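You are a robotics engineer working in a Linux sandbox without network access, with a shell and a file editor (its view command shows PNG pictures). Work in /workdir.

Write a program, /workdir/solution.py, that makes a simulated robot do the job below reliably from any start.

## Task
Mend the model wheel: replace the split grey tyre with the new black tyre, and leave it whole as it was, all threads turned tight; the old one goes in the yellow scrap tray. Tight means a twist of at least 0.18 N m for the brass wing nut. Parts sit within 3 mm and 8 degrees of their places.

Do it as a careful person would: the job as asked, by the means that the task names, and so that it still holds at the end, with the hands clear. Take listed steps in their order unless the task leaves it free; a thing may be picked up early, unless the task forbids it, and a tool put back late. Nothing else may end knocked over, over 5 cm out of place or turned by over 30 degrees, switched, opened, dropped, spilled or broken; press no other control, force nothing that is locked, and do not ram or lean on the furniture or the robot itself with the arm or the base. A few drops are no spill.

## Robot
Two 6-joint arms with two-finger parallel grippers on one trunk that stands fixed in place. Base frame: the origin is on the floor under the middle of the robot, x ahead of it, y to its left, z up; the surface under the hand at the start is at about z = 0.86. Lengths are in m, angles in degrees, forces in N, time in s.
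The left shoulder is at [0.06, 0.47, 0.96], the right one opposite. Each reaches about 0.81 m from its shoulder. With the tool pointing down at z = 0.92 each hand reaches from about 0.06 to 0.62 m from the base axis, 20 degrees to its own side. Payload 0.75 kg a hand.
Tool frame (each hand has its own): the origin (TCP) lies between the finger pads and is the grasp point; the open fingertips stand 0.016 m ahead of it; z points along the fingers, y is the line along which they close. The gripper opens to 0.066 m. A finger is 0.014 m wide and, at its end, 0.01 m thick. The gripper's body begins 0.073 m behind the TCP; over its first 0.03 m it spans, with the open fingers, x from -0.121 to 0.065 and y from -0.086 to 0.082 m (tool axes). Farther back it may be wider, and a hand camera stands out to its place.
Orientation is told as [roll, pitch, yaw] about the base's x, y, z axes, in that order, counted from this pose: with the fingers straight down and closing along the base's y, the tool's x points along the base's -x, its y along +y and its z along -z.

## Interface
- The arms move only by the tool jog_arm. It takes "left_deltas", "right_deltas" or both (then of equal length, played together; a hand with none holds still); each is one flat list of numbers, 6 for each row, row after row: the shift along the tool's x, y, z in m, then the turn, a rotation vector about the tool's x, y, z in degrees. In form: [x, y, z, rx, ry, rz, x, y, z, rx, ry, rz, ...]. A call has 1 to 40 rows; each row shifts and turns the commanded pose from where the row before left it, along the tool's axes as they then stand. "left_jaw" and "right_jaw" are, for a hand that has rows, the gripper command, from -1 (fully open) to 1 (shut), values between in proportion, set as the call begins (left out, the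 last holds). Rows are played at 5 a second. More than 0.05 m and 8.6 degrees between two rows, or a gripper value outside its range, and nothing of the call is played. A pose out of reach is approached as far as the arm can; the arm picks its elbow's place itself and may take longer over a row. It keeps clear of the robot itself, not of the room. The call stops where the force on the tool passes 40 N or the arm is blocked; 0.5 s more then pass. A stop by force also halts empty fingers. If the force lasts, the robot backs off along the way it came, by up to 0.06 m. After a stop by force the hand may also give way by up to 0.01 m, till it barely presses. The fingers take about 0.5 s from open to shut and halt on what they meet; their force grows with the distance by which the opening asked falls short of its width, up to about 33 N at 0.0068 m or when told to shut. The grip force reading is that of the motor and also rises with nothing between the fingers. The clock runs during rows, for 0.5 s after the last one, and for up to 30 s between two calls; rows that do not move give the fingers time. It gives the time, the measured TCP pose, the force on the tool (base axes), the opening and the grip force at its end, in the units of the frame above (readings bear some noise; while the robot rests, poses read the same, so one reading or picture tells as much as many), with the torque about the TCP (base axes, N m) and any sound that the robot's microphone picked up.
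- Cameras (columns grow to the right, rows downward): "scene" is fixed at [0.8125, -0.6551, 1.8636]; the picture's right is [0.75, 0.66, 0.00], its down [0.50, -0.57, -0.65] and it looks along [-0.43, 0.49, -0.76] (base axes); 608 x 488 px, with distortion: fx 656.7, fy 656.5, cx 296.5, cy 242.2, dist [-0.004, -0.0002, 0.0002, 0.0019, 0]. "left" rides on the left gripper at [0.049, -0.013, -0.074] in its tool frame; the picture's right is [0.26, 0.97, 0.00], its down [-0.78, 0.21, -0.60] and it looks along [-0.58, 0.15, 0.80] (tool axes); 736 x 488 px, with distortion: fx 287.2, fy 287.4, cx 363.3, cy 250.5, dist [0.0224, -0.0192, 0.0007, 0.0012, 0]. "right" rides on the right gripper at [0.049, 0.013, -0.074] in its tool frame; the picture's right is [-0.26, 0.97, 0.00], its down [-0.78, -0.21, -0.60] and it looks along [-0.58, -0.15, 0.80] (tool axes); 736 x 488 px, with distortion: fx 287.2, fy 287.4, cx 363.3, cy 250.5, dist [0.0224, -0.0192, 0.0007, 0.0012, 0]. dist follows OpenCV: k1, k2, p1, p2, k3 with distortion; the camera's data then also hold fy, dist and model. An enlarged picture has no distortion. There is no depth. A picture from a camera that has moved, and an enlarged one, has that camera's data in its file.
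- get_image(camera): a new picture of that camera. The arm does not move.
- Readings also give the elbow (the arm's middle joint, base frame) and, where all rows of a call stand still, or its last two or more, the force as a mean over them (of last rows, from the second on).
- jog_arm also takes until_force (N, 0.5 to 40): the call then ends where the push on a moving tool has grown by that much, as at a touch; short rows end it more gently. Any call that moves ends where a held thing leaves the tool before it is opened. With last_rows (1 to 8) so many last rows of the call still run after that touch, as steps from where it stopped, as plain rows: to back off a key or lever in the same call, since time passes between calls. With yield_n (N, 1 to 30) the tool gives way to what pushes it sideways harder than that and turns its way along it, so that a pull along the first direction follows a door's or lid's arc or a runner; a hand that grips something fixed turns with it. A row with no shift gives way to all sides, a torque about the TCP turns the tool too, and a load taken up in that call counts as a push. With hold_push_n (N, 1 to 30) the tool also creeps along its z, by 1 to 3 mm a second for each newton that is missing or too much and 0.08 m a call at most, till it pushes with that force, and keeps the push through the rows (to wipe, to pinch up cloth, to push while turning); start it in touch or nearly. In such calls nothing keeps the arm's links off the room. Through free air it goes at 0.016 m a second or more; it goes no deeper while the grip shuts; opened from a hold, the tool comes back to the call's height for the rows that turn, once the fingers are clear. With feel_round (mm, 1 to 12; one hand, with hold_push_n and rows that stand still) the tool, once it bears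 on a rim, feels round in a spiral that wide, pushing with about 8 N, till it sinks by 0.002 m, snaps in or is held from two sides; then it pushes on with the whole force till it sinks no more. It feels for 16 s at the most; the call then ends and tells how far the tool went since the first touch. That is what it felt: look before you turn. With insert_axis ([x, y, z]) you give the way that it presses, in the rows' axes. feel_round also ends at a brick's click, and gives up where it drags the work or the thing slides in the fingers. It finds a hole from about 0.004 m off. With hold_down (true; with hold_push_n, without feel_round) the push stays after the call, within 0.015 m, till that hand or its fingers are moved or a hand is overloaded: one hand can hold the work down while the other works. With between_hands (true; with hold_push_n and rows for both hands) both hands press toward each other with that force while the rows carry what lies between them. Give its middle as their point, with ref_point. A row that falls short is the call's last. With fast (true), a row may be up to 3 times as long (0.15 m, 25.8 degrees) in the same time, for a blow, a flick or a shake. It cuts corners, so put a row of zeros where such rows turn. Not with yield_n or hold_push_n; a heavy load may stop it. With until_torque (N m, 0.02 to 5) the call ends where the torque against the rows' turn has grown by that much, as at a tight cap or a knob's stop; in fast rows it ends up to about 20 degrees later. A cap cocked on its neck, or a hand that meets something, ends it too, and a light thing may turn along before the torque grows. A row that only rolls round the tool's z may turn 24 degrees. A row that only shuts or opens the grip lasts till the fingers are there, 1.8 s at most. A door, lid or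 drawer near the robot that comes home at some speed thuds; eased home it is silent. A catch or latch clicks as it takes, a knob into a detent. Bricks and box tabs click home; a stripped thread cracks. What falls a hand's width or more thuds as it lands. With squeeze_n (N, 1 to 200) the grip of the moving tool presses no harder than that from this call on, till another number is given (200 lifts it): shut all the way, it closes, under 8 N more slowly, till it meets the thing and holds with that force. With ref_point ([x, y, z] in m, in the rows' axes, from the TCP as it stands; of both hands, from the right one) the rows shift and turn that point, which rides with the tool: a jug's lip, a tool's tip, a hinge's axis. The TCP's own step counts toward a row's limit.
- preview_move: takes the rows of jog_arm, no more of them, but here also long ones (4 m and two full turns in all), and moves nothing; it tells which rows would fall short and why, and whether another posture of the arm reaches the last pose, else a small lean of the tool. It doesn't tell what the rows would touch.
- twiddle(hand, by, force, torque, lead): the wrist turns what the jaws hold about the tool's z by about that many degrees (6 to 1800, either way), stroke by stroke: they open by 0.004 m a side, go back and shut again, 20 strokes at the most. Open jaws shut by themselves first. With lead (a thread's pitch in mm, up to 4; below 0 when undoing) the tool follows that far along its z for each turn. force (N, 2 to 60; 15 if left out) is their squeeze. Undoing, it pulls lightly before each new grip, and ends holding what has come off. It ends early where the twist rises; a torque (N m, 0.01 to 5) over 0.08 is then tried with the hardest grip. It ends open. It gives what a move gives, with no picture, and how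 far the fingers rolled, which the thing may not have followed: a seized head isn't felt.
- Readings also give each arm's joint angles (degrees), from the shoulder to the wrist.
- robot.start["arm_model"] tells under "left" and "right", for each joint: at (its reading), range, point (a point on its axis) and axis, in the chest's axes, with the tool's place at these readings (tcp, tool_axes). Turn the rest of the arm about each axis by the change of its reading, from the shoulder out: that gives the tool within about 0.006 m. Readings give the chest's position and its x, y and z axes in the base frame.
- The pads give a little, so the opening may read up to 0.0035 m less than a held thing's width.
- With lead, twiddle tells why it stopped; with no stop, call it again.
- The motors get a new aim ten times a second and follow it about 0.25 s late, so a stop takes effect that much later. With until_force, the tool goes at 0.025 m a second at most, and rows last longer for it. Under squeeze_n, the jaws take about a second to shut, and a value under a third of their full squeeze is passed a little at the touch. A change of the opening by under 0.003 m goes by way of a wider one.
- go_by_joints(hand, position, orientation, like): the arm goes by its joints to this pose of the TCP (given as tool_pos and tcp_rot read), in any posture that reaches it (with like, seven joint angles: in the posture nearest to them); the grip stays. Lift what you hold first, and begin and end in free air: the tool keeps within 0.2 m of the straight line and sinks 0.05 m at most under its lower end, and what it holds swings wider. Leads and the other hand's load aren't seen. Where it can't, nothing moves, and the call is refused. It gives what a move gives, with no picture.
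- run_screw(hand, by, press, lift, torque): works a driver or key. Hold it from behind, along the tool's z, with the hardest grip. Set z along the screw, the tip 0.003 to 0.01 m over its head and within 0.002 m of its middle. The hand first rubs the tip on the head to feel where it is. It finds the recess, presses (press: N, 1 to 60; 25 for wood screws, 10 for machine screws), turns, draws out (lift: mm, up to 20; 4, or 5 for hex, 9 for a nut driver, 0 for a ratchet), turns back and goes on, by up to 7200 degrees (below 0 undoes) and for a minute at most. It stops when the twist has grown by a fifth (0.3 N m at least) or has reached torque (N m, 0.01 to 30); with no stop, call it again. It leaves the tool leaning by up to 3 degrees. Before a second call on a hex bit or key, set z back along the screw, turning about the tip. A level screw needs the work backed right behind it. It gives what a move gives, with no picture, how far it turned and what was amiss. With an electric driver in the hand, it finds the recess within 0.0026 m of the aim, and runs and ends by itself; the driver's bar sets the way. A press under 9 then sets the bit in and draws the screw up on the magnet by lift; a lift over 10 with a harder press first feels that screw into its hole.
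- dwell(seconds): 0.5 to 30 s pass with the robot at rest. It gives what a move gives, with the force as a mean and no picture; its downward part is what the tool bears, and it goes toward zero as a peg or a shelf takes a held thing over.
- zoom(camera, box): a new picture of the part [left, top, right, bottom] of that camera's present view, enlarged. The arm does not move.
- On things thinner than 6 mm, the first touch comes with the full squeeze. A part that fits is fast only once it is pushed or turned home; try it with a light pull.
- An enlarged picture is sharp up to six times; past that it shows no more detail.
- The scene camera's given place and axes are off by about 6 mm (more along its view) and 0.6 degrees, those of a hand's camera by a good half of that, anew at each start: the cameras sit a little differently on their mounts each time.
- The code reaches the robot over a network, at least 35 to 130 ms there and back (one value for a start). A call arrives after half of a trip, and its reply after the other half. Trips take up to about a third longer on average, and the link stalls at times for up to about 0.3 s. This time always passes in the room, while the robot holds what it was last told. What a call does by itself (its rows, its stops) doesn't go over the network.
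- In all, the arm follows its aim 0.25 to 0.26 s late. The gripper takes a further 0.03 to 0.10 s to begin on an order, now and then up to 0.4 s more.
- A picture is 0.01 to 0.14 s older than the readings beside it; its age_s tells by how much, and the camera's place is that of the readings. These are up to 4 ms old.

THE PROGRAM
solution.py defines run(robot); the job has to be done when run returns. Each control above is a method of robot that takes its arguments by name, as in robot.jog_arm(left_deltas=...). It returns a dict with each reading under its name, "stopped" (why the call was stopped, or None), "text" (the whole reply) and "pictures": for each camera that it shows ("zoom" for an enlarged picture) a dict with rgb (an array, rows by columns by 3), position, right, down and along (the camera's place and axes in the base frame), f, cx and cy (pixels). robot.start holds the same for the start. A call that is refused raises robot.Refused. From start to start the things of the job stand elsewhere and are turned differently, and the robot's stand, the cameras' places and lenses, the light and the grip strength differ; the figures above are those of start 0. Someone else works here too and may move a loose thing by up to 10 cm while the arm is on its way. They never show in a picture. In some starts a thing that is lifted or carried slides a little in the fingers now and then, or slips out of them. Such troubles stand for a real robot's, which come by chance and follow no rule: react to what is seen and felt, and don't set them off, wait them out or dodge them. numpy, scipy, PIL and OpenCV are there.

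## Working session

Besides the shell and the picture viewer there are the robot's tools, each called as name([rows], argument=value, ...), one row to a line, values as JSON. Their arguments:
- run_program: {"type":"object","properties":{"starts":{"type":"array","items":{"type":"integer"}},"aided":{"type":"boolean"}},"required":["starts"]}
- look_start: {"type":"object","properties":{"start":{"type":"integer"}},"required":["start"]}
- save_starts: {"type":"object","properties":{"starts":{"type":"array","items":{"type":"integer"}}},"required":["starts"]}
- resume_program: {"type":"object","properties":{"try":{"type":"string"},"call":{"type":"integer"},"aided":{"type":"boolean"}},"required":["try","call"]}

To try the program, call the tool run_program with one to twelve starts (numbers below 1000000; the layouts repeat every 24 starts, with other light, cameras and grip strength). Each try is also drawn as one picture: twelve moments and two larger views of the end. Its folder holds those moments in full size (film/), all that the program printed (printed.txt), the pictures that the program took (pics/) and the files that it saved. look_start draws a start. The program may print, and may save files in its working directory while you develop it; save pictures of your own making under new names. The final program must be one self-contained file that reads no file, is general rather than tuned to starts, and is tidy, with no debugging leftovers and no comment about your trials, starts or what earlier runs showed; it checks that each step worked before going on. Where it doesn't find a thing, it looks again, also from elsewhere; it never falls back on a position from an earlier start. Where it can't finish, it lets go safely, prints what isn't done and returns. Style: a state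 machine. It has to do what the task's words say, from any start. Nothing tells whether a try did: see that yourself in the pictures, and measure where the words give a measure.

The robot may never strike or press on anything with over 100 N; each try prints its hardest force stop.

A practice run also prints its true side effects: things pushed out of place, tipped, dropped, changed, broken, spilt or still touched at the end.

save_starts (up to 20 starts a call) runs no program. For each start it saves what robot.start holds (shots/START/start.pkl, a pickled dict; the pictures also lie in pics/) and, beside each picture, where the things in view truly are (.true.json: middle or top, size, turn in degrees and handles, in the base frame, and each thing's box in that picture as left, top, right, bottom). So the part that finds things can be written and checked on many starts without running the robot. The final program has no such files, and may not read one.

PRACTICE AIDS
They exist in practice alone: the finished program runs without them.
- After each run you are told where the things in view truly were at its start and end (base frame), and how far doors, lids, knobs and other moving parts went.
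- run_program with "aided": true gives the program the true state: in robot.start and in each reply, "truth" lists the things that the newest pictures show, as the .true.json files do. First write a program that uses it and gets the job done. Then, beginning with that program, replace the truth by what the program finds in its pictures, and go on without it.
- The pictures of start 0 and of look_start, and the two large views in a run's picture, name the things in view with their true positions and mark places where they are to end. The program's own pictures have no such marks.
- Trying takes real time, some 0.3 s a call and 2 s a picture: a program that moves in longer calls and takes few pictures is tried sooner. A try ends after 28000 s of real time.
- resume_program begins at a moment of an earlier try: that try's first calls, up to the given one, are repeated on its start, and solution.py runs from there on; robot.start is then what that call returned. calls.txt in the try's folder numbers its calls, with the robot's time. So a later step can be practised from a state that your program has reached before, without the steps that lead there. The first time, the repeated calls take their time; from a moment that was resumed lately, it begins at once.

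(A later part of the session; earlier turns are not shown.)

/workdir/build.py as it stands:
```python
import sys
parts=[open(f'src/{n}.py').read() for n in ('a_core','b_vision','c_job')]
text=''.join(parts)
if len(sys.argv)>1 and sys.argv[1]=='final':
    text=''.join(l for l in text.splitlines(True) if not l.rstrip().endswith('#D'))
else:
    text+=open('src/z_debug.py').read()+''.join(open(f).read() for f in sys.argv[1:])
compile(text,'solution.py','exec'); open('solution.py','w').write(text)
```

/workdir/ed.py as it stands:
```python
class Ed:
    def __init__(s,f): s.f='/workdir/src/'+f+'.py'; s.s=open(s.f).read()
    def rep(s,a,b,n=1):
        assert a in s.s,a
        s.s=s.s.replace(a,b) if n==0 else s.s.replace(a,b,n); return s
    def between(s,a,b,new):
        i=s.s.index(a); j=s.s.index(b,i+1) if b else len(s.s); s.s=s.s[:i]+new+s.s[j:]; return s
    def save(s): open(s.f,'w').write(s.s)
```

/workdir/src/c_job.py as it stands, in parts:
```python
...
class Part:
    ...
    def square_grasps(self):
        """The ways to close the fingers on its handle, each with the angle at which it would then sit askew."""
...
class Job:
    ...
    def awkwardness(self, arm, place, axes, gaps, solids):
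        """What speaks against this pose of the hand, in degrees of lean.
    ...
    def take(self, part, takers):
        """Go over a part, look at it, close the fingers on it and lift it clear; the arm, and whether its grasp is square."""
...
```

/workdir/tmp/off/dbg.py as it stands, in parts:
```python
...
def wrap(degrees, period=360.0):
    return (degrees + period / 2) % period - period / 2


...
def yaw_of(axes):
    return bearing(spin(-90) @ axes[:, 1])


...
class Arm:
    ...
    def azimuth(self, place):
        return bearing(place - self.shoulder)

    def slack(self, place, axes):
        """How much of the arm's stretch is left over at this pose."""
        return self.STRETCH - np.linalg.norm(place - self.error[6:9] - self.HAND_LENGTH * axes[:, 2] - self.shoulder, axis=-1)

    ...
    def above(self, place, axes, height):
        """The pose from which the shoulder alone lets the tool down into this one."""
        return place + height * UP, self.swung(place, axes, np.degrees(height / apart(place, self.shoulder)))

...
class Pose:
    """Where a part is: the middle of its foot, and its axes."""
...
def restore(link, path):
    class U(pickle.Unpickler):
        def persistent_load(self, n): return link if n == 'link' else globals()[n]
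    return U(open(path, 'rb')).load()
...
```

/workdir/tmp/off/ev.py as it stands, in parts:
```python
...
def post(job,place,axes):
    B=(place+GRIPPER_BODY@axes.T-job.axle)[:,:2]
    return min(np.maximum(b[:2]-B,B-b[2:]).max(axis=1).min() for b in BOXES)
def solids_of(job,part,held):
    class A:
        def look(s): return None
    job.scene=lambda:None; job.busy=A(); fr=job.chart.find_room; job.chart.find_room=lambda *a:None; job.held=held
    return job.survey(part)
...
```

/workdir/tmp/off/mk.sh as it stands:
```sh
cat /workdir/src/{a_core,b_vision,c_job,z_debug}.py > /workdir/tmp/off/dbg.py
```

```bash
cd /workdir/tmp/off; awk '$NF<25' v2.txt | tr -s ' '; cd /workdir; python3 - <<'E'
from ed import Ed
Ed('c_job').rep("- 0.5 * away - 4 * np.maximum(0.105 - away, 0) - (room < radius + 0.005))","- 0.5 * away - 4 * np.abs(away - away.clip(0.105, 0.185)) - (room < radius + 0.005))").save()
E
cd tmp/off; bash mk.sh; python3 ev.py > v3.txt; diff v2.txt v3.txt | grep '^[<>]' | sort -k2,2 -s | tr -s ' '; cat > one.py <<'E'
exec(open('ev.py').read().split('ims=[]')[0])
f=sorted(glob.glob('c_*start62*take.pkl'))
for f in f:
    job,side=restore(L,f); part=job.part
    if part is not job.ring: continue
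    solids=solids_of(job,part,None); arm=job.main
    for g,c in part.square_grasps():
        if Pose(g.place,g.axes).tilt>179 and round(yaw_of(g.axes))%30==0: print(round(wrap(yaw_of(g.axes)-arm.azimuth(g.place))),round(c+job.awkwardness(arm,g.place,g.axes,(g.opening,g.width),solids),1),round(post(job,g.place,g.axes)*1000),round(arm.slack(*arm.above(g.place,g.axes,0.03))*1000),end=' | ')
    cv2.imwrite('../s.png',np.hstack([job.tops[0][:,:,::-1],job.tops[1][:,:,::-1],cv2.cvtColor(np.clip(job.chart.room*5000,0,255).astype(np.uint8),cv2.COLOR_GRAY2BGR)]))
E
python3 one.py
```

```text
start58_0240_s bead r l l wy 0.03 place 122 162 room 34 edge 104 roll -45 lean 0 post 22
start62_0211_s bead r l l wy 0.03 place 130 180 room 35 edge 80 roll -60 lean 0 post 12
start64_0237_s bead r l l wy 0.03 place 114 174 room 35 edge 80 roll -75 lean 0 post 23
start62_0459_t bead r l l wy 0.03 at 128 195 room 16 roll -2 lean 0 post -2
< start58_0240_s bead r l l wy 0.03 place 122 162 room 34 edge 104 roll -45 lean 0 post 22
> start58_0240_s bead r l l wy 0.03 place 126 134 room 31 edge 132 roll -105 lean 0 post 39
< start62_0211_s bead r l l wy 0.03 place 130 180 room 35 edge 80 roll -60 lean 0 post 12
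> start62_0211_s bead r l l wy 0.03 place 130 116 room 30 edge 115 roll -15 lean 0 post 32
< start64_0237_s bead r l l wy 0.03 place 114 174 room 35 edge 80 roll -75 lean 0 post 23
> start64_0237_s bead r l l wy 0.03 place 118 142 room 35 edge 79 roll 15 lean 0 post 24
< start70_0296_s grey t r r wy -0.07 place 58 -246 room 36 edge 93 roll 0 lean 0 post 350
> start70_0296_s grey t r r wy -0.07 place 100 -34 room 33 edge 83 roll 0 lean 0 post 121
< start71_0266_s bead r l l wy 0.08 place -62 210 room 34 edge 54 roll -45 lean 0 post 166
> start71_0266_s bead r l l wy 0.08 place -72 144 room 25 edge 46 roll 0 lean 0 post 146
28 17.5 -18 61 | 58 19.0 -19 61 | 88 20.5 -9 61 | 118 22.0 13 61 | 148 23.5 0 61 | 178 125.0 -2 61 | -152 23.7 13 61 | -122 22.2 14 61 | -92 20.7 9 61 | -62 19.2 13 61 | -32 17.7 0 61 | -2 16.2 -2 61 | 
```

View /workdir/tmp/s.png

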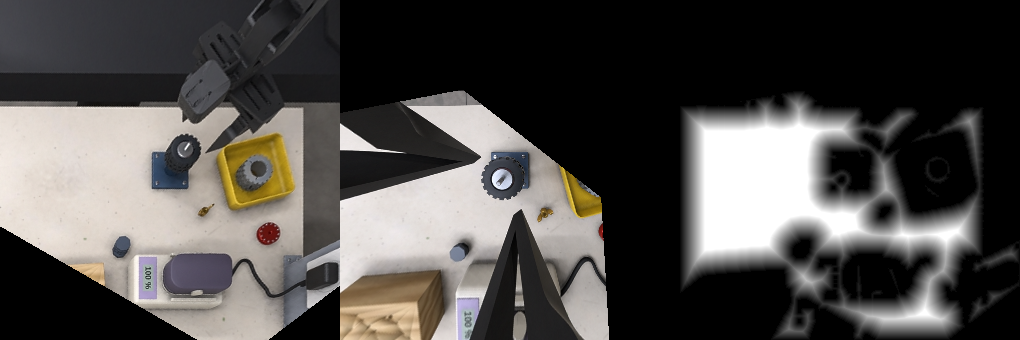

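```bash
cd /workdir; python3 - <<'E'
from ed import Ed
e=Ed('c_job')
e.rep("""        worth = (4 * np.minimum(room - radius, 0.035) + np.minimum(slack, 0.05) + 2 * np.minimum(slack, 0)
                 + np.minimum(chart.inland, 0.1) - 0.5 * away - 4 * np.abs(away - away.clip(0.105, 0.185)) - (room < radius + 0.005))
""","""        worth = (4 * np.minimum(room - radius, 0.035) - (room < radius + 0.005) + np.minimum(chart.inland, 0.1)
                 + np.minimum(slack, 0.05) + 2 * np.minimum(slack, 0)
                 - 0.5 * away - 4 * np.maximum(0.105 - away, 0) - 2 * np.maximum(away - 0.18, 0))
""").save()
E
cd tmp/off; bash mk.sh; python3 ev.py > v4.txt; diff v2.txt v4.txt | grep '^>' | tr -s ' '; grep _s v4.txt | awk '{print $NF}' | sort -n | head -8 | tr '\n' ' '; echo; cd /workdir; python3 build.py final; diff solution.py tmp/final_v8.py; python3 -m pyflakes solution.py 2>&1 | head; md5sum solution.py; cp solution.py tmp/final_v9.py; cp -r src tmp/src_v9
```

```text
> start57_0200_s wing n l l wy 0.02 place 110 142 room 35 edge 76 roll -105 lean 0 post 48
> start58_0240_s bead r l l wy 0.03 place 128 126 room 31 edge 140 roll -90 lean 0 post 38
> start61_0332_s grey t r r wy -0.07 place 22 -182 room 35 edge 155 roll 0 lean 0 post 281
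> start62_0211_s bead r l l wy 0.03 place 130 116 room 30 edge 115 roll -15 lean 0 post 32
> start64_0237_s bead r l l wy 0.03 place 118 136 room 35 edge 80 roll 0 lean 0 post 30
> start70_0296_s grey t r r wy -0.07 place 100 -34 room 33 edge 83 roll 0 lean 0 post 121
> start71_0266_s bead r l l wy 0.08 place -72 144 room 25 edge 46 roll 0 lean 0 post 146
29 30 30 32 32 38 46 48 
1087,1093c1087,1088
<         """What speaks against this pose of the hand, in degrees of lean.
< 
<         That is crowded fingers, a strained wrist, and a gripper that hangs far out over other things, which may be tall.
<         """
<         body = place + GRIPPER_BODY @ axes.T
<         overhang = (np.hypot(*(body - self.axle)[:, :2].T) * (self.chart.room_at(body) < 0.01)).max()
<         points = np.vstack([fingers(place, axes, gap) for gap in gaps] + [body])
---
>         """What speaks against this pose of the hand, in degrees of lean: crowded fingers and a strained wrist."""
>         points = np.vstack([fingers(place, axes, gap) for gap in gaps] + [place + GRIPPER_BODY @ axes.T])
1099c1094
<                 + 300 * np.clip(overhang - 0.25, 0, 0.05) + roll / 20 + 100 * (roll > 160) + 3 * max(0, 25 - bend, bend - 110))
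---
>                 + roll / 20 + 100 * (roll > 160) + 3 * max(0, 25 - bend, bend - 110))
1239,1241c1234,1235
<         worth = (4 * np.minimum(room - radius, 0.035) - (room < radius + 0.005) + np.minimum(chart.inland, 0.1)
<                  + np.minimum(slack, 0.05) + 2 * np.minimum(slack, 0)
<                  - 0.5 * away - 4 * np.maximum(0.105 - away, 0) - 2 * np.maximum(away - 0.18, 0))
---
>         worth = (4 * np.minimum(room - radius, 0.035) + np.minimum(slack, 0.05) + 2 * np.minimum(slack, 0)
>                  + np.minimum(chart.inland, 0.1) - 0.5 * away - 4 * np.maximum(0.105 - away, 0) - (room < radius + 0.005))
python3.13: No module named pyflakes
359230a0e26f8e6795a0268563a0f629  solution.py
```

run_program(starts=[90,91,92,93,94,95,96,97,98,99,100,101])

```text
start 90: the program ran to its end; ended at 767 s after 679 calls; force stops 0; side effects: none; picture: runs/047_start90/film.png
truly, at the start (base frame, m): new black tyre middle [0.427, 0.035, 0.872], turned 33.0 degrees; red bead ring middle [0.4, 0.13, 0.922], turned -90.0 degrees; brass wing nut middle [0.4, 0.13, 0.935], turned -90.0 degrees; split grey tyre middle [0.4, 0.13, 0.906], turned -90.0 degrees; yellow scrap tray top [0.379, 0.256, 0.864], turned -88.0 degrees; yellow scrap tray middle [0.379, 0.256, 0.872], turned -88.0 degrees; right catch of the spare battery middle [0.596, 0.15, 0.919], slid to -0.0 (shut 0.0, open 0.003); failed grey print with shifted layers middle [0.556, 0.031, 0.867], turned 164.0 degrees; battery charger plug middle [0.65, 0.348, 0.96], turned 0.0 degrees; spare drill battery middle [0.63, 0.15, 0.918], turned 0.0 degrees; battery charger cord middle [0.624, 0.29, 0.874]; battery charger middle [0.63, 0.13, 0.884], turned 0.0 degrees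; wooden backing block middle [0.65, -0.09, 0.879], turned 94.0 degrees
truly, at the end (base frame, m): new black tyre middle [0.4, 0.13, 0.906], turned 70.0 degrees; red bead ring middle [0.4, 0.13, 0.922], turned -33.0 degrees; brass wing nut middle [0.4, 0.13, 0.934], turned -137.0 degrees; split grey tyre middle [0.385, 0.257, 0.876], turned -46.0 degrees; yellow scrap tray top [0.379, 0.256, 0.864], turned -88.0 degrees; yellow scrap tray middle [0.379, 0.256, 0.872], turned -88.0 degrees; battery charger plug middle [0.65, 0.348, 0.96], turned 0.0 degrees; white USB test lamp middle [0.597, -0.319, 0.864], turned 105.0 degrees; battery charger cord middle [0.624, 0.29, 0.874]; right catch of the spare battery middle [0.596, 0.15, 0.919], slid to -0.0 (shut 0.0, open 0.003)
truly, parts that move: right catch of the spare battery slides from 0 (shut) to 3 (open) mm: -0 at the start, -0 to -0 on the way, -0 at the end
Done: the new tyre is on, the wing nut is tight and the old tyre is in the tray.

start 91: the program ran to its end; ended at 907 s after 850 calls; force stops 0; side effects: none; picture: runs/047_start91/film.png
truly, at the start (base frame, m): new black tyre middle [0.463, -0.184, 0.872], turned -45.0 degrees; red bead ring middle [0.4, 0.03, 0.922], turned -90.0 degrees; brass wing nut middle [0.4, 0.03, 0.935], turned -90.0 degrees; split grey tyre middle [0.4, 0.03, 0.906], turned -90.0 degrees; yellow scrap tray top [0.461, 0.157, 0.864], turned -113.0 degrees; yellow scrap tray middle [0.461, 0.157, 0.872], turned -113.0 degrees; right catch of the spare battery middle [0.596, 0.05, 0.919], slid to -0.0 (shut 0.0, open 0.003); failed grey print with shifted layers middle [0.556, -0.069, 0.867], turned 164.0 degrees; spare drill battery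 middle [0.63, 0.05, 0.918], turned 0.0 degrees; battery charger plug middle [0.65, 0.248, 0.96], turned 0.0 degrees; battery charger cord middle [0.625, 0.19, 0.874]; battery charger middle [0.63, 0.03, 0.884], turned 0.0 degrees; left catch of the spare battery middle [0.664, 0.05, 0.919], slid to -0.0 (shut 0.0, open 0.003)
truly, at the end (base frame, m): new black tyre middle [0.4, 0.03, 0.906], turned -12.0 degrees; red bead ring middle [0.4, 0.03, 0.922], turned -66.0 degrees; brass wing nut middle [0.4, 0.03, 0.934], turned -137.0 degrees; split grey tyre middle [0.46, 0.16, 0.876], turned -48.0 degrees; yellow scrap tray top [0.461, 0.157, 0.864], turned -113.0 degrees; white USB test lamp middle [0.597, -0.419, 0.864], turned 105.0 degrees; yellow scrap tray middle [0.461, 0.157, 0.872], turned -113.0 degrees; battery charger plug middle [0.65, 0.248, 0.96], turned 0.0 degrees; battery charger cord middle [0.625, 0.19, 0.874]
truly, parts that move: right catch of the spare battery slides from 0 (shut) to 3 (open) mm: -0 at the start, -0 to -0 on the way, -0 at the end; left catch of the spare battery slides from 0 (shut) to 3 (open) mm: -0 at the start, -0 to -0 on the way, -0 at the end
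Done: the new tyre is on, the wing nut is tight and the old tyre is in the tray.

start 92: the program ran to its end; ended at 806 s after 730 calls; force stops 0; side effects: none; picture: runs/047_start92/film.png
truly, at the start (base frame, m): new black tyre middle [0.469, -0.015, 0.872], turned 165.0 degrees; red bead ring middle [0.4, 0.08, 0.922], turned -90.0 degrees; brass wing nut middle [0.4, 0.08, 0.935], turned -90.0 degrees; split grey tyre middle [0.4, 0.08, 0.906], turned -90.0 degrees; yellow scrap tray top [0.432, 0.205, 0.864], turned -79.0 degrees; yellow scrap tray middle [0.432, 0.205, 0.872], turned -79.0 degrees; right catch of the spare battery middle [0.596, 0.1, 0.919], slid to -0.0 (shut 0.0, open 0.003); failed grey print with shifted layers middle [0.556, -0.019, 0.867], turned 164.0 degrees; spare drill battery middle [0.63, 0.1, 0.918], turned 0.0 degrees; battery charger plug middle [0.65, 0.298, 0.96], turned 0.0 degrees; battery charger cord middle [0.625, 0.24, 0.874]; battery charger middle [0.63, 0.08, 0.884], turned 0.0 degrees; wooden backing block middle [0.65, -0.14, 0.879], turned 94.0 degrees
truly, at the end (base frame, m): new black tyre middle [0.4, 0.08, 0.906], turned 154.0 degrees; red bead ring middle [0.4, 0.079, 0.922], turned -89.0 degrees; brass wing nut middle [0.4, 0.08, 0.934], turned -133.0 degrees; split grey tyre middle [0.434, 0.208, 0.876], turned -47.0 degrees; yellow scrap tray top [0.432, 0.205, 0.864], turned -79.0 degrees; yellow scrap tray middle [0.432, 0.205, 0.872], turned -79.0 degrees; white USB test lamp middle [0.597, -0.369, 0.864], turned 105.0 degrees; battery charger plug middle [0.65, 0.298, 0.96], turned 0.0 degrees; battery charger cord middle [0.625, 0.24, 0.874]
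truly, parts that move: right catch of the spare battery slides from 0 (shut) to 3 (open) mm: -0 at the start, -0 to -0 on the way, -0 at the end
Mishap: the bead ring is not as it should be
Done: the new tyre is on, the wing nut is tight and the old tyre is in the tray.

start 93: the program ran to its end; ended at 768 s after 669 calls; force stops 0; side effects: none; picture: runs/047_start93/film.png
truly, at the start (base frame, m): new black tyre middle [0.322, 0.032, 0.872], turned -43.0 degrees; red bead ring middle [0.4, 0.03, 0.922], turned -90.0 degrees; brass wing nut middle [0.4, 0.03, 0.935], turned -90.0 degrees; split grey tyre middle [0.4, 0.03, 0.906], turned -90.0 degrees; yellow scrap tray top [0.407, 0.186, 0.864], turned -125.0 degrees; yellow scrap tray middle [0.407, 0.186, 0.872], turned -125.0 degrees; failed grey print with shifted layers middle [0.556, -0.069, 0.867], turned 164.0 degrees; right catch of the spare battery middle [0.596, 0.05, 0.919], slid to -0.0 (shut 0.0, open 0.003); battery charger plug middle [0.65, 0.248, 0.96], turned 0.0 degrees; battery charger cord middle [0.625, 0.19, 0.874]; spare drill battery middle [0.63, 0.05, 0.918], turned 0.0 degrees; battery charger middle [0.63, 0.03, 0.884], turned 0.0 degrees
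truly, at the end (base frame, m): new black tyre middle [0.4, 0.03, 0.906], turned -101.0 degrees; red bead ring middle [0.4, 0.031, 0.922], turned -104.0 degrees; brass wing nut middle [0.4, 0.03, 0.934], turned -135.0 degrees; split grey tyre middle [0.406, 0.185, 0.876], turned -50.0 degrees; yellow scrap tray top [0.407, 0.185, 0.864], turned -125.0 degrees; yellow scrap tray middle [0.407, 0.185, 0.872], turned -125.0 degrees; white USB test lamp middle [0.597, -0.419, 0.864], turned 105.0 degrees; battery charger plug middle [0.65, 0.248, 0.96], turned 0.0 degrees
truly, parts that move: right catch of the spare battery slides from 0 (shut) to 3 (open) mm: -0 at the start, -0 to -0 on the way, -0 at the end
Done: the new tyre is on, the wing nut is tight and the old tyre is in the tray.

start 94: the program ran to its end; ended at 849 s after 745 calls; force stops 0; side effects: none; picture: runs/047_start94/film.png
truly, at the start (base frame, m): new black tyre middle [0.472, -0.194, 0.872], turned 162.0 degrees; red bead ring middle [0.4, -0.07, 0.922], turned -90.0 degrees; brass wing nut middle [0.4, -0.07, 0.935], turned -90.0 degrees; split grey tyre middle [0.4, -0.07, 0.906], turned -90.0 degrees; yellow scrap tray top [0.479, 0.095, 0.864], turned -56.0 degrees; yellow scrap tray middle [0.479, 0.095, 0.872], turned -56.0 degrees; failed grey print with shifted layers middle [0.556, -0.169, 0.867], turned 164.0 degrees; right catch of the spare battery middle [0.596, -0.05, 0.919], slid to -0.0 (shut 0.0, open 0.003); spare drill battery middle [0.63, -0.05, 0.918], turned 0.0 degrees; battery charger plug middle [0.65, 0.148, 0.96], turned 0.0 degrees; battery charger middle [0.63, -0.07, 0.884], turned 0.0 degrees; battery charger cord middle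 [0.625, 0.09, 0.874]; left catch of the spare battery middle [0.664, -0.05, 0.919], slid to -0.0 (shut 0.0, open 0.003); wooden backing block middle [0.65, -0.29, 0.879], turned 94.0 degrees
truly, at the end (base frame, m): new black tyre middle [0.4, -0.07, 0.906], turned 176.0 degrees; red bead ring middle [0.4, -0.07, 0.922], turned -51.0 degrees; brass wing nut middle [0.4, -0.07, 0.934], turned 150.0 degrees; split grey tyre middle [0.481, 0.097, 0.876], turned -23.0 degrees; yellow scrap tray top [0.479, 0.095, 0.864], turned -56.0 degrees; white USB test lamp middle [0.597, -0.519, 0.864], turned 105.0 degrees; failed grey print with shifted layers middle [0.556, -0.169, 0.867], turned 164.0 degrees; wooden backing block middle [0.65, -0.29, 0.879], turned 94.0 degrees; yellow scrap tray middle [0.479, 0.095, 0.872], turned -56.0 degrees
truly, parts that move: right catch of the spare battery slides from 0 (shut) to 3 (open) mm: -0 at the start, -0 to -0 on the way, -0 at the end; left catch of the spare battery slides from 0 (shut) to 3 (open) mm: -0 at the start, -0 to -0 on the way, -0 at the end
Done: the new tyre is on, the wing nut is tight and the old tyre is in the tray.

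start 95: the program ran to its end; ended at 795 s after 697 calls; force stops 0; side effects: none; picture: runs/047_start95/film.png
truly, at the start (base frame, m): new black tyre middle [0.419, -0.053, 0.872], turned 41.0 degrees; red bead ring middle [0.45, 0.08, 0.922], turned -90.0 degrees; brass wing nut middle [0.45, 0.08, 0.935], turned -90.0 degrees; split grey tyre middle [0.45, 0.08, 0.906], turned -90.0 degrees; yellow scrap tray top [0.494, 0.198, 0.864], turned -86.0 degrees; yellow scrap tray middle [0.494, 0.198, 0.872], turned -86.0 degrees; right catch of the spare battery middle [0.646, 0.1, 0.919], slid to -0.0 (shut 0.0, open 0.003); failed grey print with shifted layers middle [0.606, -0.019, 0.867], turned 164.0 degrees; spare drill battery middle [0.68, 0.1, 0.918], turned 0.0 degrees; battery charger plug middle [0.7, 0.298, 0.96], turned 0.0 degrees; battery charger cord middle [0.675, 0.24, 0.874]; battery charger middle [0.68, 0.08, 0.884], turned 0.0 degrees
truly, at the end (base frame, m): new black tyre middle [0.45, 0.08, 0.906], turned 61.0 degrees; red bead ring middle [0.45, 0.081, 0.922], turned -85.0 degrees; brass wing nut middle [0.45, 0.08, 0.934], turned -127.0 degrees; split grey tyre middle [0.497, 0.199, 0.876], turned -45.0 degrees; yellow scrap tray top [0.494, 0.198, 0.864], turned -86.0 degrees; yellow scrap tray middle [0.494, 0.198, 0.872], turned -86.0 degrees; white USB test lamp middle [0.647, -0.369, 0.864], turned 105.0 degrees; silver wheel rim middle [0.45, 0.08, 0.911], turned -63.0 degrees; battery charger plug middle [0.7, 0.298, 0.96], turned 0.0 degrees
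truly, parts that move: right catch of the spare battery slides from 0 (shut) to 3 (open) mm: -0 at the start, -0 to -0 on the way, -0 at the end
Done: the new tyre is on, the wing nut is tight and the old tyre is in the tray.

start 96: the program ran to its end; ended at 868 s after 718 calls; force stops 0; side effects: none; picture: runs/047_start96/film.png
truly, at the start (base frame, m): new black tyre middle [0.509, -0.176, 0.872], turned 136.0 degrees; red bead ring middle [0.4, -0.17, 0.922], turned -90.0 degrees; brass wing nut middle [0.4, -0.17, 0.935], turned -90.0 degrees; split grey tyre middle [0.4, -0.17, 0.906], turned -90.0 degrees; yellow scrap tray top [0.395, 0.009, 0.864], turned -81.0 degrees; yellow scrap tray middle [0.395, 0.009, 0.872], turned -81.0 degrees; battery charger plug middle [0.65, 0.048, 0.96], turned 0.0 degrees; failed grey print with shifted layers middle [0.556, -0.269, 0.867], turned 164.0 degrees; right catch of the spare battery middle [0.596, -0.15, 0.919], slid to -0.0 (shut 0.0, open 0.003); battery charger cord middle [0.625, -0.01, 0.874]; spare drill battery middle [0.63, -0.15, 0.918], turned 0.0 degrees; battery charger middle [0.63, -0.17, 0.884], turned 0.0 degrees
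truly, at the end (base frame, m): new black tyre middle [0.4, -0.17, 0.906], turned 142.0 degrees; red bead ring middle [0.4, -0.17, 0.922], turned -36.0 degrees; brass wing nut middle [0.4, -0.17, 0.934], turned -119.0 degrees; split grey tyre middle [0.396, 0.009, 0.876], turned -43.0 degrees; yellow scrap tray top [0.395, 0.009, 0.864], turned -81.0 degrees; failed grey print with shifted layers middle [0.556, -0.269, 0.867], turned 164.0 degrees; wooden backing block middle [0.65, -0.39, 0.879], turned 94.0 degrees; white USB test lamp middle [0.597, -0.619, 0.864], turned 105.0 degrees; right catch of the spare battery middle [0.596, -0.15, 0.919], slid to -0.0 (shut 0.0, open 0.003)
truly, parts that move: right catch of the spare battery slides from 0 (shut) to 3 (open) mm: -0 at the start, -0 to -0 on the way, -0 at the end
Done: the new tyre is on, the wing nut is tight and the old tyre is in the tray.

start 97: the program ran to its end; ended at 799 s after 694 calls; force stops 0; side effects: none; picture: runs/047_start97/film.png
truly, at the start (base frame, m): new black tyre middle [0.342, -0.13, 0.872], turned -162.0 degrees; red bead ring middle [0.4, -0.07, 0.922], turned -90.0 degrees; brass wing nut middle [0.4, -0.07, 0.935], turned -90.0 degrees; split grey tyre middle [0.4, -0.07, 0.906], turned -90.0 degrees; yellow scrap tray top [0.419, 0.062, 0.864], turned -99.0 degrees; yellow scrap tray middle [0.419, 0.062, 0.872], turned -99.0 degrees; failed grey print with shifted layers middle [0.556, -0.169, 0.867], turned 164.0 degrees; right catch of the spare battery middle [0.596, -0.05, 0.919], slid to -0.0 (shut 0.0, open 0.003); spare drill battery middle [0.63, -0.05, 0.918], turned 0.0 degrees; battery charger plug middle [0.65, 0.148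, 0.96], turned 0.0 degrees; battery charger middle [0.63, -0.07, 0.884], turned 0.0 degrees; battery charger cord middle [0.625, 0.09, 0.874]; left catch of the spare battery middle [0.664, -0.05, 0.919], slid to -0.0 (shut 0.0, open 0.003); wooden backing block middle [0.65, -0.29, 0.879], turned 94.0 degrees
truly, at the end (base frame, m): new black tyre middle [0.4, -0.07, 0.906], turned -164.0 degrees; red bead ring middle [0.401, -0.069, 0.922], turned -35.0 degrees; brass wing nut middle [0.4, -0.07, 0.934], turned 149.0 degrees; split grey tyre middle [0.422, 0.065, 0.876], turned -44.0 degrees; yellow scrap tray top [0.419, 0.062, 0.864], turned -99.0 degrees; white USB test lamp middle [0.597, -0.519, 0.864], turned 105.0 degrees; failed grey print with shifted layers middle [0.556, -0.169, 0.867], turned 164.0 degrees; wooden backing block middle [0.65, -0.29, 0.879], turned 94.0 degrees; yellow scrap tray middle [0.419, 0.062, 0.872], turned -99.0 degrees
truly, parts that move: right catch of the spare battery slides from 0 (shut) to 3 (open) mm: -0 at the start, -0 to -0 on the way, -0 at the end; left catch of the spare battery slides from 0 (shut) to 3 (open) mm: -0 at the start, -0 to -0 on the way, -0 at the end
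Mishap: the bead ring is not as it should be
Done: the new tyre is on, the wing nut is tight and the old tyre is in the tray.

start 98: the program ran to its end; ended at 851 s after 787 calls; force stops 0; side effects: none; picture: runs/047_start98/film.png
truly, at the start (base frame, m): new black tyre middle [0.452, -0.194, 0.872], turned -25.0 degrees; red bead ring middle [0.4, 0.03, 0.922], turned -90.0 degrees; brass wing nut middle [0.4, 0.03, 0.935], turned -90.0 degrees; split grey tyre middle [0.4, 0.03, 0.906], turned -90.0 degrees; yellow scrap tray top [0.376, 0.167, 0.864], turned -70.0 degrees; yellow scrap tray middle [0.376, 0.167, 0.872], turned -70.0 degrees; failed grey print with shifted layers middle [0.556, -0.069, 0.867], turned 164.0 degrees; right catch of the spare battery middle [0.596, 0.05, 0.919], slid to -0.0 (shut 0.0, open 0.003); battery charger plug middle [0.65, 0.248, 0.96], turned 0.0 degrees; spare drill battery middle [0.63, 0.05, 0.918], turned 0.0 degrees; battery charger cord middle [0.625, 0.19, 0.874]; battery charger middle [0.63, 0.03, 0.884], turned 0.0 degrees
truly, at the end (base frame, m): new black tyre middle [0.4, 0.03, 0.906], turned -14.0 degrees; red bead ring middle [0.4, 0.029, 0.922], turned -75.0 degrees; brass wing nut middle [0.4, 0.03, 0.934], turned 46.0 degrees; split grey tyre middle [0.378, 0.171, 0.876], turned -52.0 degrees; yellow scrap tray top [0.376, 0.167, 0.864], turned -70.0 degrees; yellow scrap tray middle [0.376, 0.167, 0.872], turned -70.0 degrees; white USB test lamp middle [0.597, -0.419, 0.864], turned 105.0 degrees; battery charger plug middle [0.65, 0.248, 0.96], turned 0.0 degrees
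truly, parts that move: right catch of the spare battery slides from 0 (shut) to 3 (open) mm: -0 at the start, -0 to -0 on the way, -0 at the end
Done: the new tyre is on, the wing nut is tight and the old tyre is in the tray.

start 99: the program ran to its end; ended at 865 s after 770 calls; force stops 0; side effects: none; picture: runs/047_start99/film.png
truly, at the start (base frame, m): new black tyre middle [0.491, -0.095, 0.872], turned -75.0 degrees; red bead ring middle [0.4, -0.07, 0.922], turned -90.0 degrees; brass wing nut middle [0.4, -0.07, 0.935], turned -90.0 degrees; split grey tyre middle [0.4, -0.07, 0.906], turned -90.0 degrees; yellow scrap tray top [0.462, 0.07, 0.864], turned -106.0 degrees; yellow scrap tray middle [0.462, 0.07, 0.872], turned -106.0 degrees; failed grey print with shifted layers middle [0.556, -0.169, 0.867], turned 164.0 degrees; right catch of the spare battery middle [0.596, -0.05, 0.919], slid to -0.0 (shut 0.0, open 0.003); battery charger plug middle [0.65, 0.148, 0.96], turned 0.0 degrees; spare drill battery middle [0.63, -0.05, 0.918], turned 0.0 degrees; battery charger cord middle [0.625, 0.09, 0.874]; battery charger middle [0.63, -0.07, 0.884], turned 0.0 degrees; left catch of the spare battery middle [0.664, -0.05, 0.919], slid to -0.0 (shut 0.0, open 0.003); wooden backing block middle [0.65, -0.29, 0.879], turned 94.0 degrees
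truly, at the end (base frame, m): new black tyre middle [0.4, -0.07, 0.906], turned -77.0 degrees; red bead ring middle [0.4, -0.07, 0.922], turned -61.0 degrees; brass wing nut middle [0.4, -0.07, 0.934], turned 149.0 degrees; split grey tyre middle [0.461, 0.071, 0.876], turned -27.0 degrees; yellow scrap tray top [0.462, 0.07, 0.864], turned -106.0 degrees; white USB test lamp middle [0.597, -0.519, 0.864], turned 105.0 degrees; failed grey print with shifted layers middle [0.556, -0.169, 0.867], turned 164.0 degrees; wooden backing block middle [0.65, -0.29, 0.879], turned 94.0 degrees
truly, parts that move: right catch of the spare battery slides from 0 (shut) to 3 (open) mm: -0 at the start, -0 to -0 on the way, -0 at the end; left catch of the spare battery slides from 0 (shut) to 3 (open) mm: -0 at the start, -0 to -0 on the way, -0 at the end
Done: the new tyre is on, the wing nut is tight and the old tyre is in the tray.

start 100: the program ran to its end; ended at 931 s after 813 calls; force stops 0; side effects: none; picture: runs/047_start100/film.png
truly, at the start (base frame, m): new black tyre middle [0.332, -0.074, 0.872], turned 77.0 degrees; red bead ring middle [0.4, -0.07, 0.922], turned -90.0 degrees; brass wing nut middle [0.4, -0.07, 0.935], turned -90.0 degrees; split grey tyre middle [0.4, -0.07, 0.906], turned -90.0 degrees; yellow scrap tray top [0.403, 0.079, 0.864], turned -65.0 degrees; yellow scrap tray middle [0.403, 0.079, 0.872], turned -65.0 degrees; failed grey print with shifted layers middle [0.556, -0.169, 0.867], turned 164.0 degrees; right catch of the spare battery middle [0.596, -0.05, 0.919], slid to -0.0 (shut 0.0, open 0.003); battery charger plug middle [0.65, 0.148, 0.96], turned 0.0 degrees; spare drill battery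 middle [0.63, -0.05, 0.918], turned 0.0 degrees; battery charger cord middle [0.625, 0.09, 0.874]; battery charger middle [0.63, -0.07, 0.884], turned 0.0 degrees; wooden backing block middle [0.65, -0.29, 0.879], turned 94.0 degrees
truly, at the end (base frame, m): new black tyre middle [0.4, -0.07, 0.906], turned 117.0 degrees; red bead ring middle [0.4, -0.07, 0.922], turned -11.0 degrees; brass wing nut middle [0.4, -0.07, 0.934], turned 147.0 degrees; split grey tyre middle [0.406, 0.08, 0.876], turned 32.0 degrees; yellow scrap tray top [0.403, 0.079, 0.864], turned -65.0 degrees; white USB test lamp middle [0.597, -0.519, 0.864], turned 105.0 degrees; failed grey print with shifted layers middle [0.556, -0.169, 0.867], turned 164.0 degrees; wooden backing block middle [0.65, -0.29, 0.879], turned 94.0 degrees; yellow scrap tray middle [0.403, 0.079, 0.872], turned -65.0 degrees
truly, parts that move: right catch of the spare battery slides from 0 (shut) to 3 (open) mm: -0 at the start, -0 to -0 on the way, -0 at the end
Mishap: the bead ring is not as it should be
Done: the new tyre is on, the wing nut is tight and the old tyre is in the tray.

start 101: the program ran to its end; ended at 811 s after 738 calls; force stops 0; side effects: none; picture: runs/047_start101/film.png
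truly, at the start (base frame, m): new black tyre middle [0.474, 0.078, 0.872], turned -139.0 degrees; red bead ring middle [0.4, 0.08, 0.922], turned -90.0 degrees; brass wing nut middle [0.4, 0.08, 0.935], turned -90.0 degrees; split grey tyre middle [0.4, 0.08, 0.906], turned -90.0 degrees; yellow scrap tray top [0.443, -0.136, 0.864], turned 92.0 degrees; yellow scrap tray middle [0.443, -0.136, 0.872], turned 92.0 degrees; right catch of the spare battery middle [0.596, 0.1, 0.919], slid to -0.0 (shut 0.0, open 0.003); failed grey print with shifted layers middle [0.556, -0.019, 0.867], turned 164.0 degrees; spare drill battery middle [0.63, 0.1, 0.918], turned 0.0 degrees; battery charger middle [0.63, 0.08, 0.884], turned 0.0 degrees; left catch of the spare battery middle [0.664, 0.1, 0.919], slid to -0.0 (shut 0.0, open 0.003); wooden backing block middle [0.65, -0.14, 0.879], turned 94.0 degrees; battery charger cord middle [0.625, 0.24, 0.874]; battery charger plug middle [0.65, 0.298, 0.96], turned 0.0 degrees
truly, at the end (base frame, m): new black tyre middle [0.4, 0.08, 0.906], turned -160.0 degrees; red bead ring middle [0.4, 0.081, 0.922], turned -67.0 degrees; brass wing nut middle [0.4, 0.08, 0.934], turned 25.0 degrees; split grey tyre middle [0.44, -0.134, 0.876], turned -90.0 degrees; yellow scrap tray top [0.443, -0.136, 0.864], turned 92.0 degrees; white USB test lamp middle [0.597, -0.369, 0.864], turned 105.0 degrees; yellow scrap tray middle [0.443, -0.136, 0.872], turned 92.0 degrees; battery charger plug middle [0.65, 0.298, 0.96], turned 0.0 degrees; battery charger cord middle [0.625, 0.24, 0.874]
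truly, parts that move: right catch of the spare battery slides from 0 (shut) to 3 (open) mm: -0 at the start, -0 to -0 on the way, -0 at the end; left catch of the spare battery slides from 0 (shut) to 3 (open) mm: -0 at the start, -0 to -0 on the way, -0 at the end
Done: the new tyre is on, the wing nut is tight and the old tyre is in the tray.
```

```bash
cd /workdir; cat > tmp/cs2.py <<'E'
import sys,glob,os,cv2,json,numpy as np
rows=[]
for run in sys.argv[1:]:
    L=sorted(int(os.path.basename(f).split('_')[0]) for f in glob.glob(f'/workdir/runs/{run}/pics/*zoom.json'))
    C=[int(l.split()[0]) for l in open(f'/workdir/runs/{run}/calls.txt') if l.split()[-1]=='zoom']
    print(run,' '.join(str(c) for c in C if 150<c<620))
E
python3 tmp/cs2.py 047_start92 047_start97 047_start100
cat > tmp/cs.py <<'E'
import sys,glob,os,cv2,numpy as np
ims=[]; W=8
for a in sys.argv[1:]:
    run,lo,hi=a.split(':'); lo,hi=int(lo),int(hi)
    L=sorted(int(os.path.basename(f).split('_')[0]) for f in glob.glob(f'/workdir/runs/{run}/pics/*zoom.json'))
    C=[int(l.split()[0]) for l in open(f'/workdir/runs/{run}/calls.txt') if l.split()[-1]=='zoom']
    for c,n in zip(C,L):
        if lo<=c<=hi:
            im=cv2.imread(f'/workdir/runs/{run}/pics/{n:03d}_zoom.png'); im=cv2.resize(im,(180,122),interpolation=cv2.INTER_AREA)
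            cv2.putText(im,run[9:]+':'+str(c),(3,14),0,0.45,(0,255,0),1); ims.append(im)
    while len(ims)%W: ims.append(np.zeros_like(ims[0]))
cv2.imwrite('/workdir/tmp/s.png',np.vstack([np.hstack(ims[i:i+W]) for i in range(0,len(ims),W)]))
E
python3 tmp/cs.py 047_start92:160:560 047_start97:160:540
```

```text
047_start92 152 158 164 175 179 181 185 200 201 203 209 239 241 245 259 260 262 269 318 322 324 328 344 349 350 352 357 376 382 426 427 429 435 442 446 448 450 451 453 458 499 504 536 537 539 545 562 568 587 601
047_start97 153 166 167 169 175 205 207 211 228 229 231 237 295 298 300 304 321 326 327 329 334 374 379 420 421 423 429 437 441 443 445 446 448 453 470 475 501 502 504 510 528 533 548 584 593 599 607 613 619
047_start100 156 164 172 180 193 197 199 203 218 219 221 227 259 261 265 282 283 285 291 339 341 345 360 361 363 371 375 379 383 389 412 416 418 422 439 445 446 448 453 495 500 538 539 541 547 554 558 560 563 564 565 567 572 588 593 618 619
```

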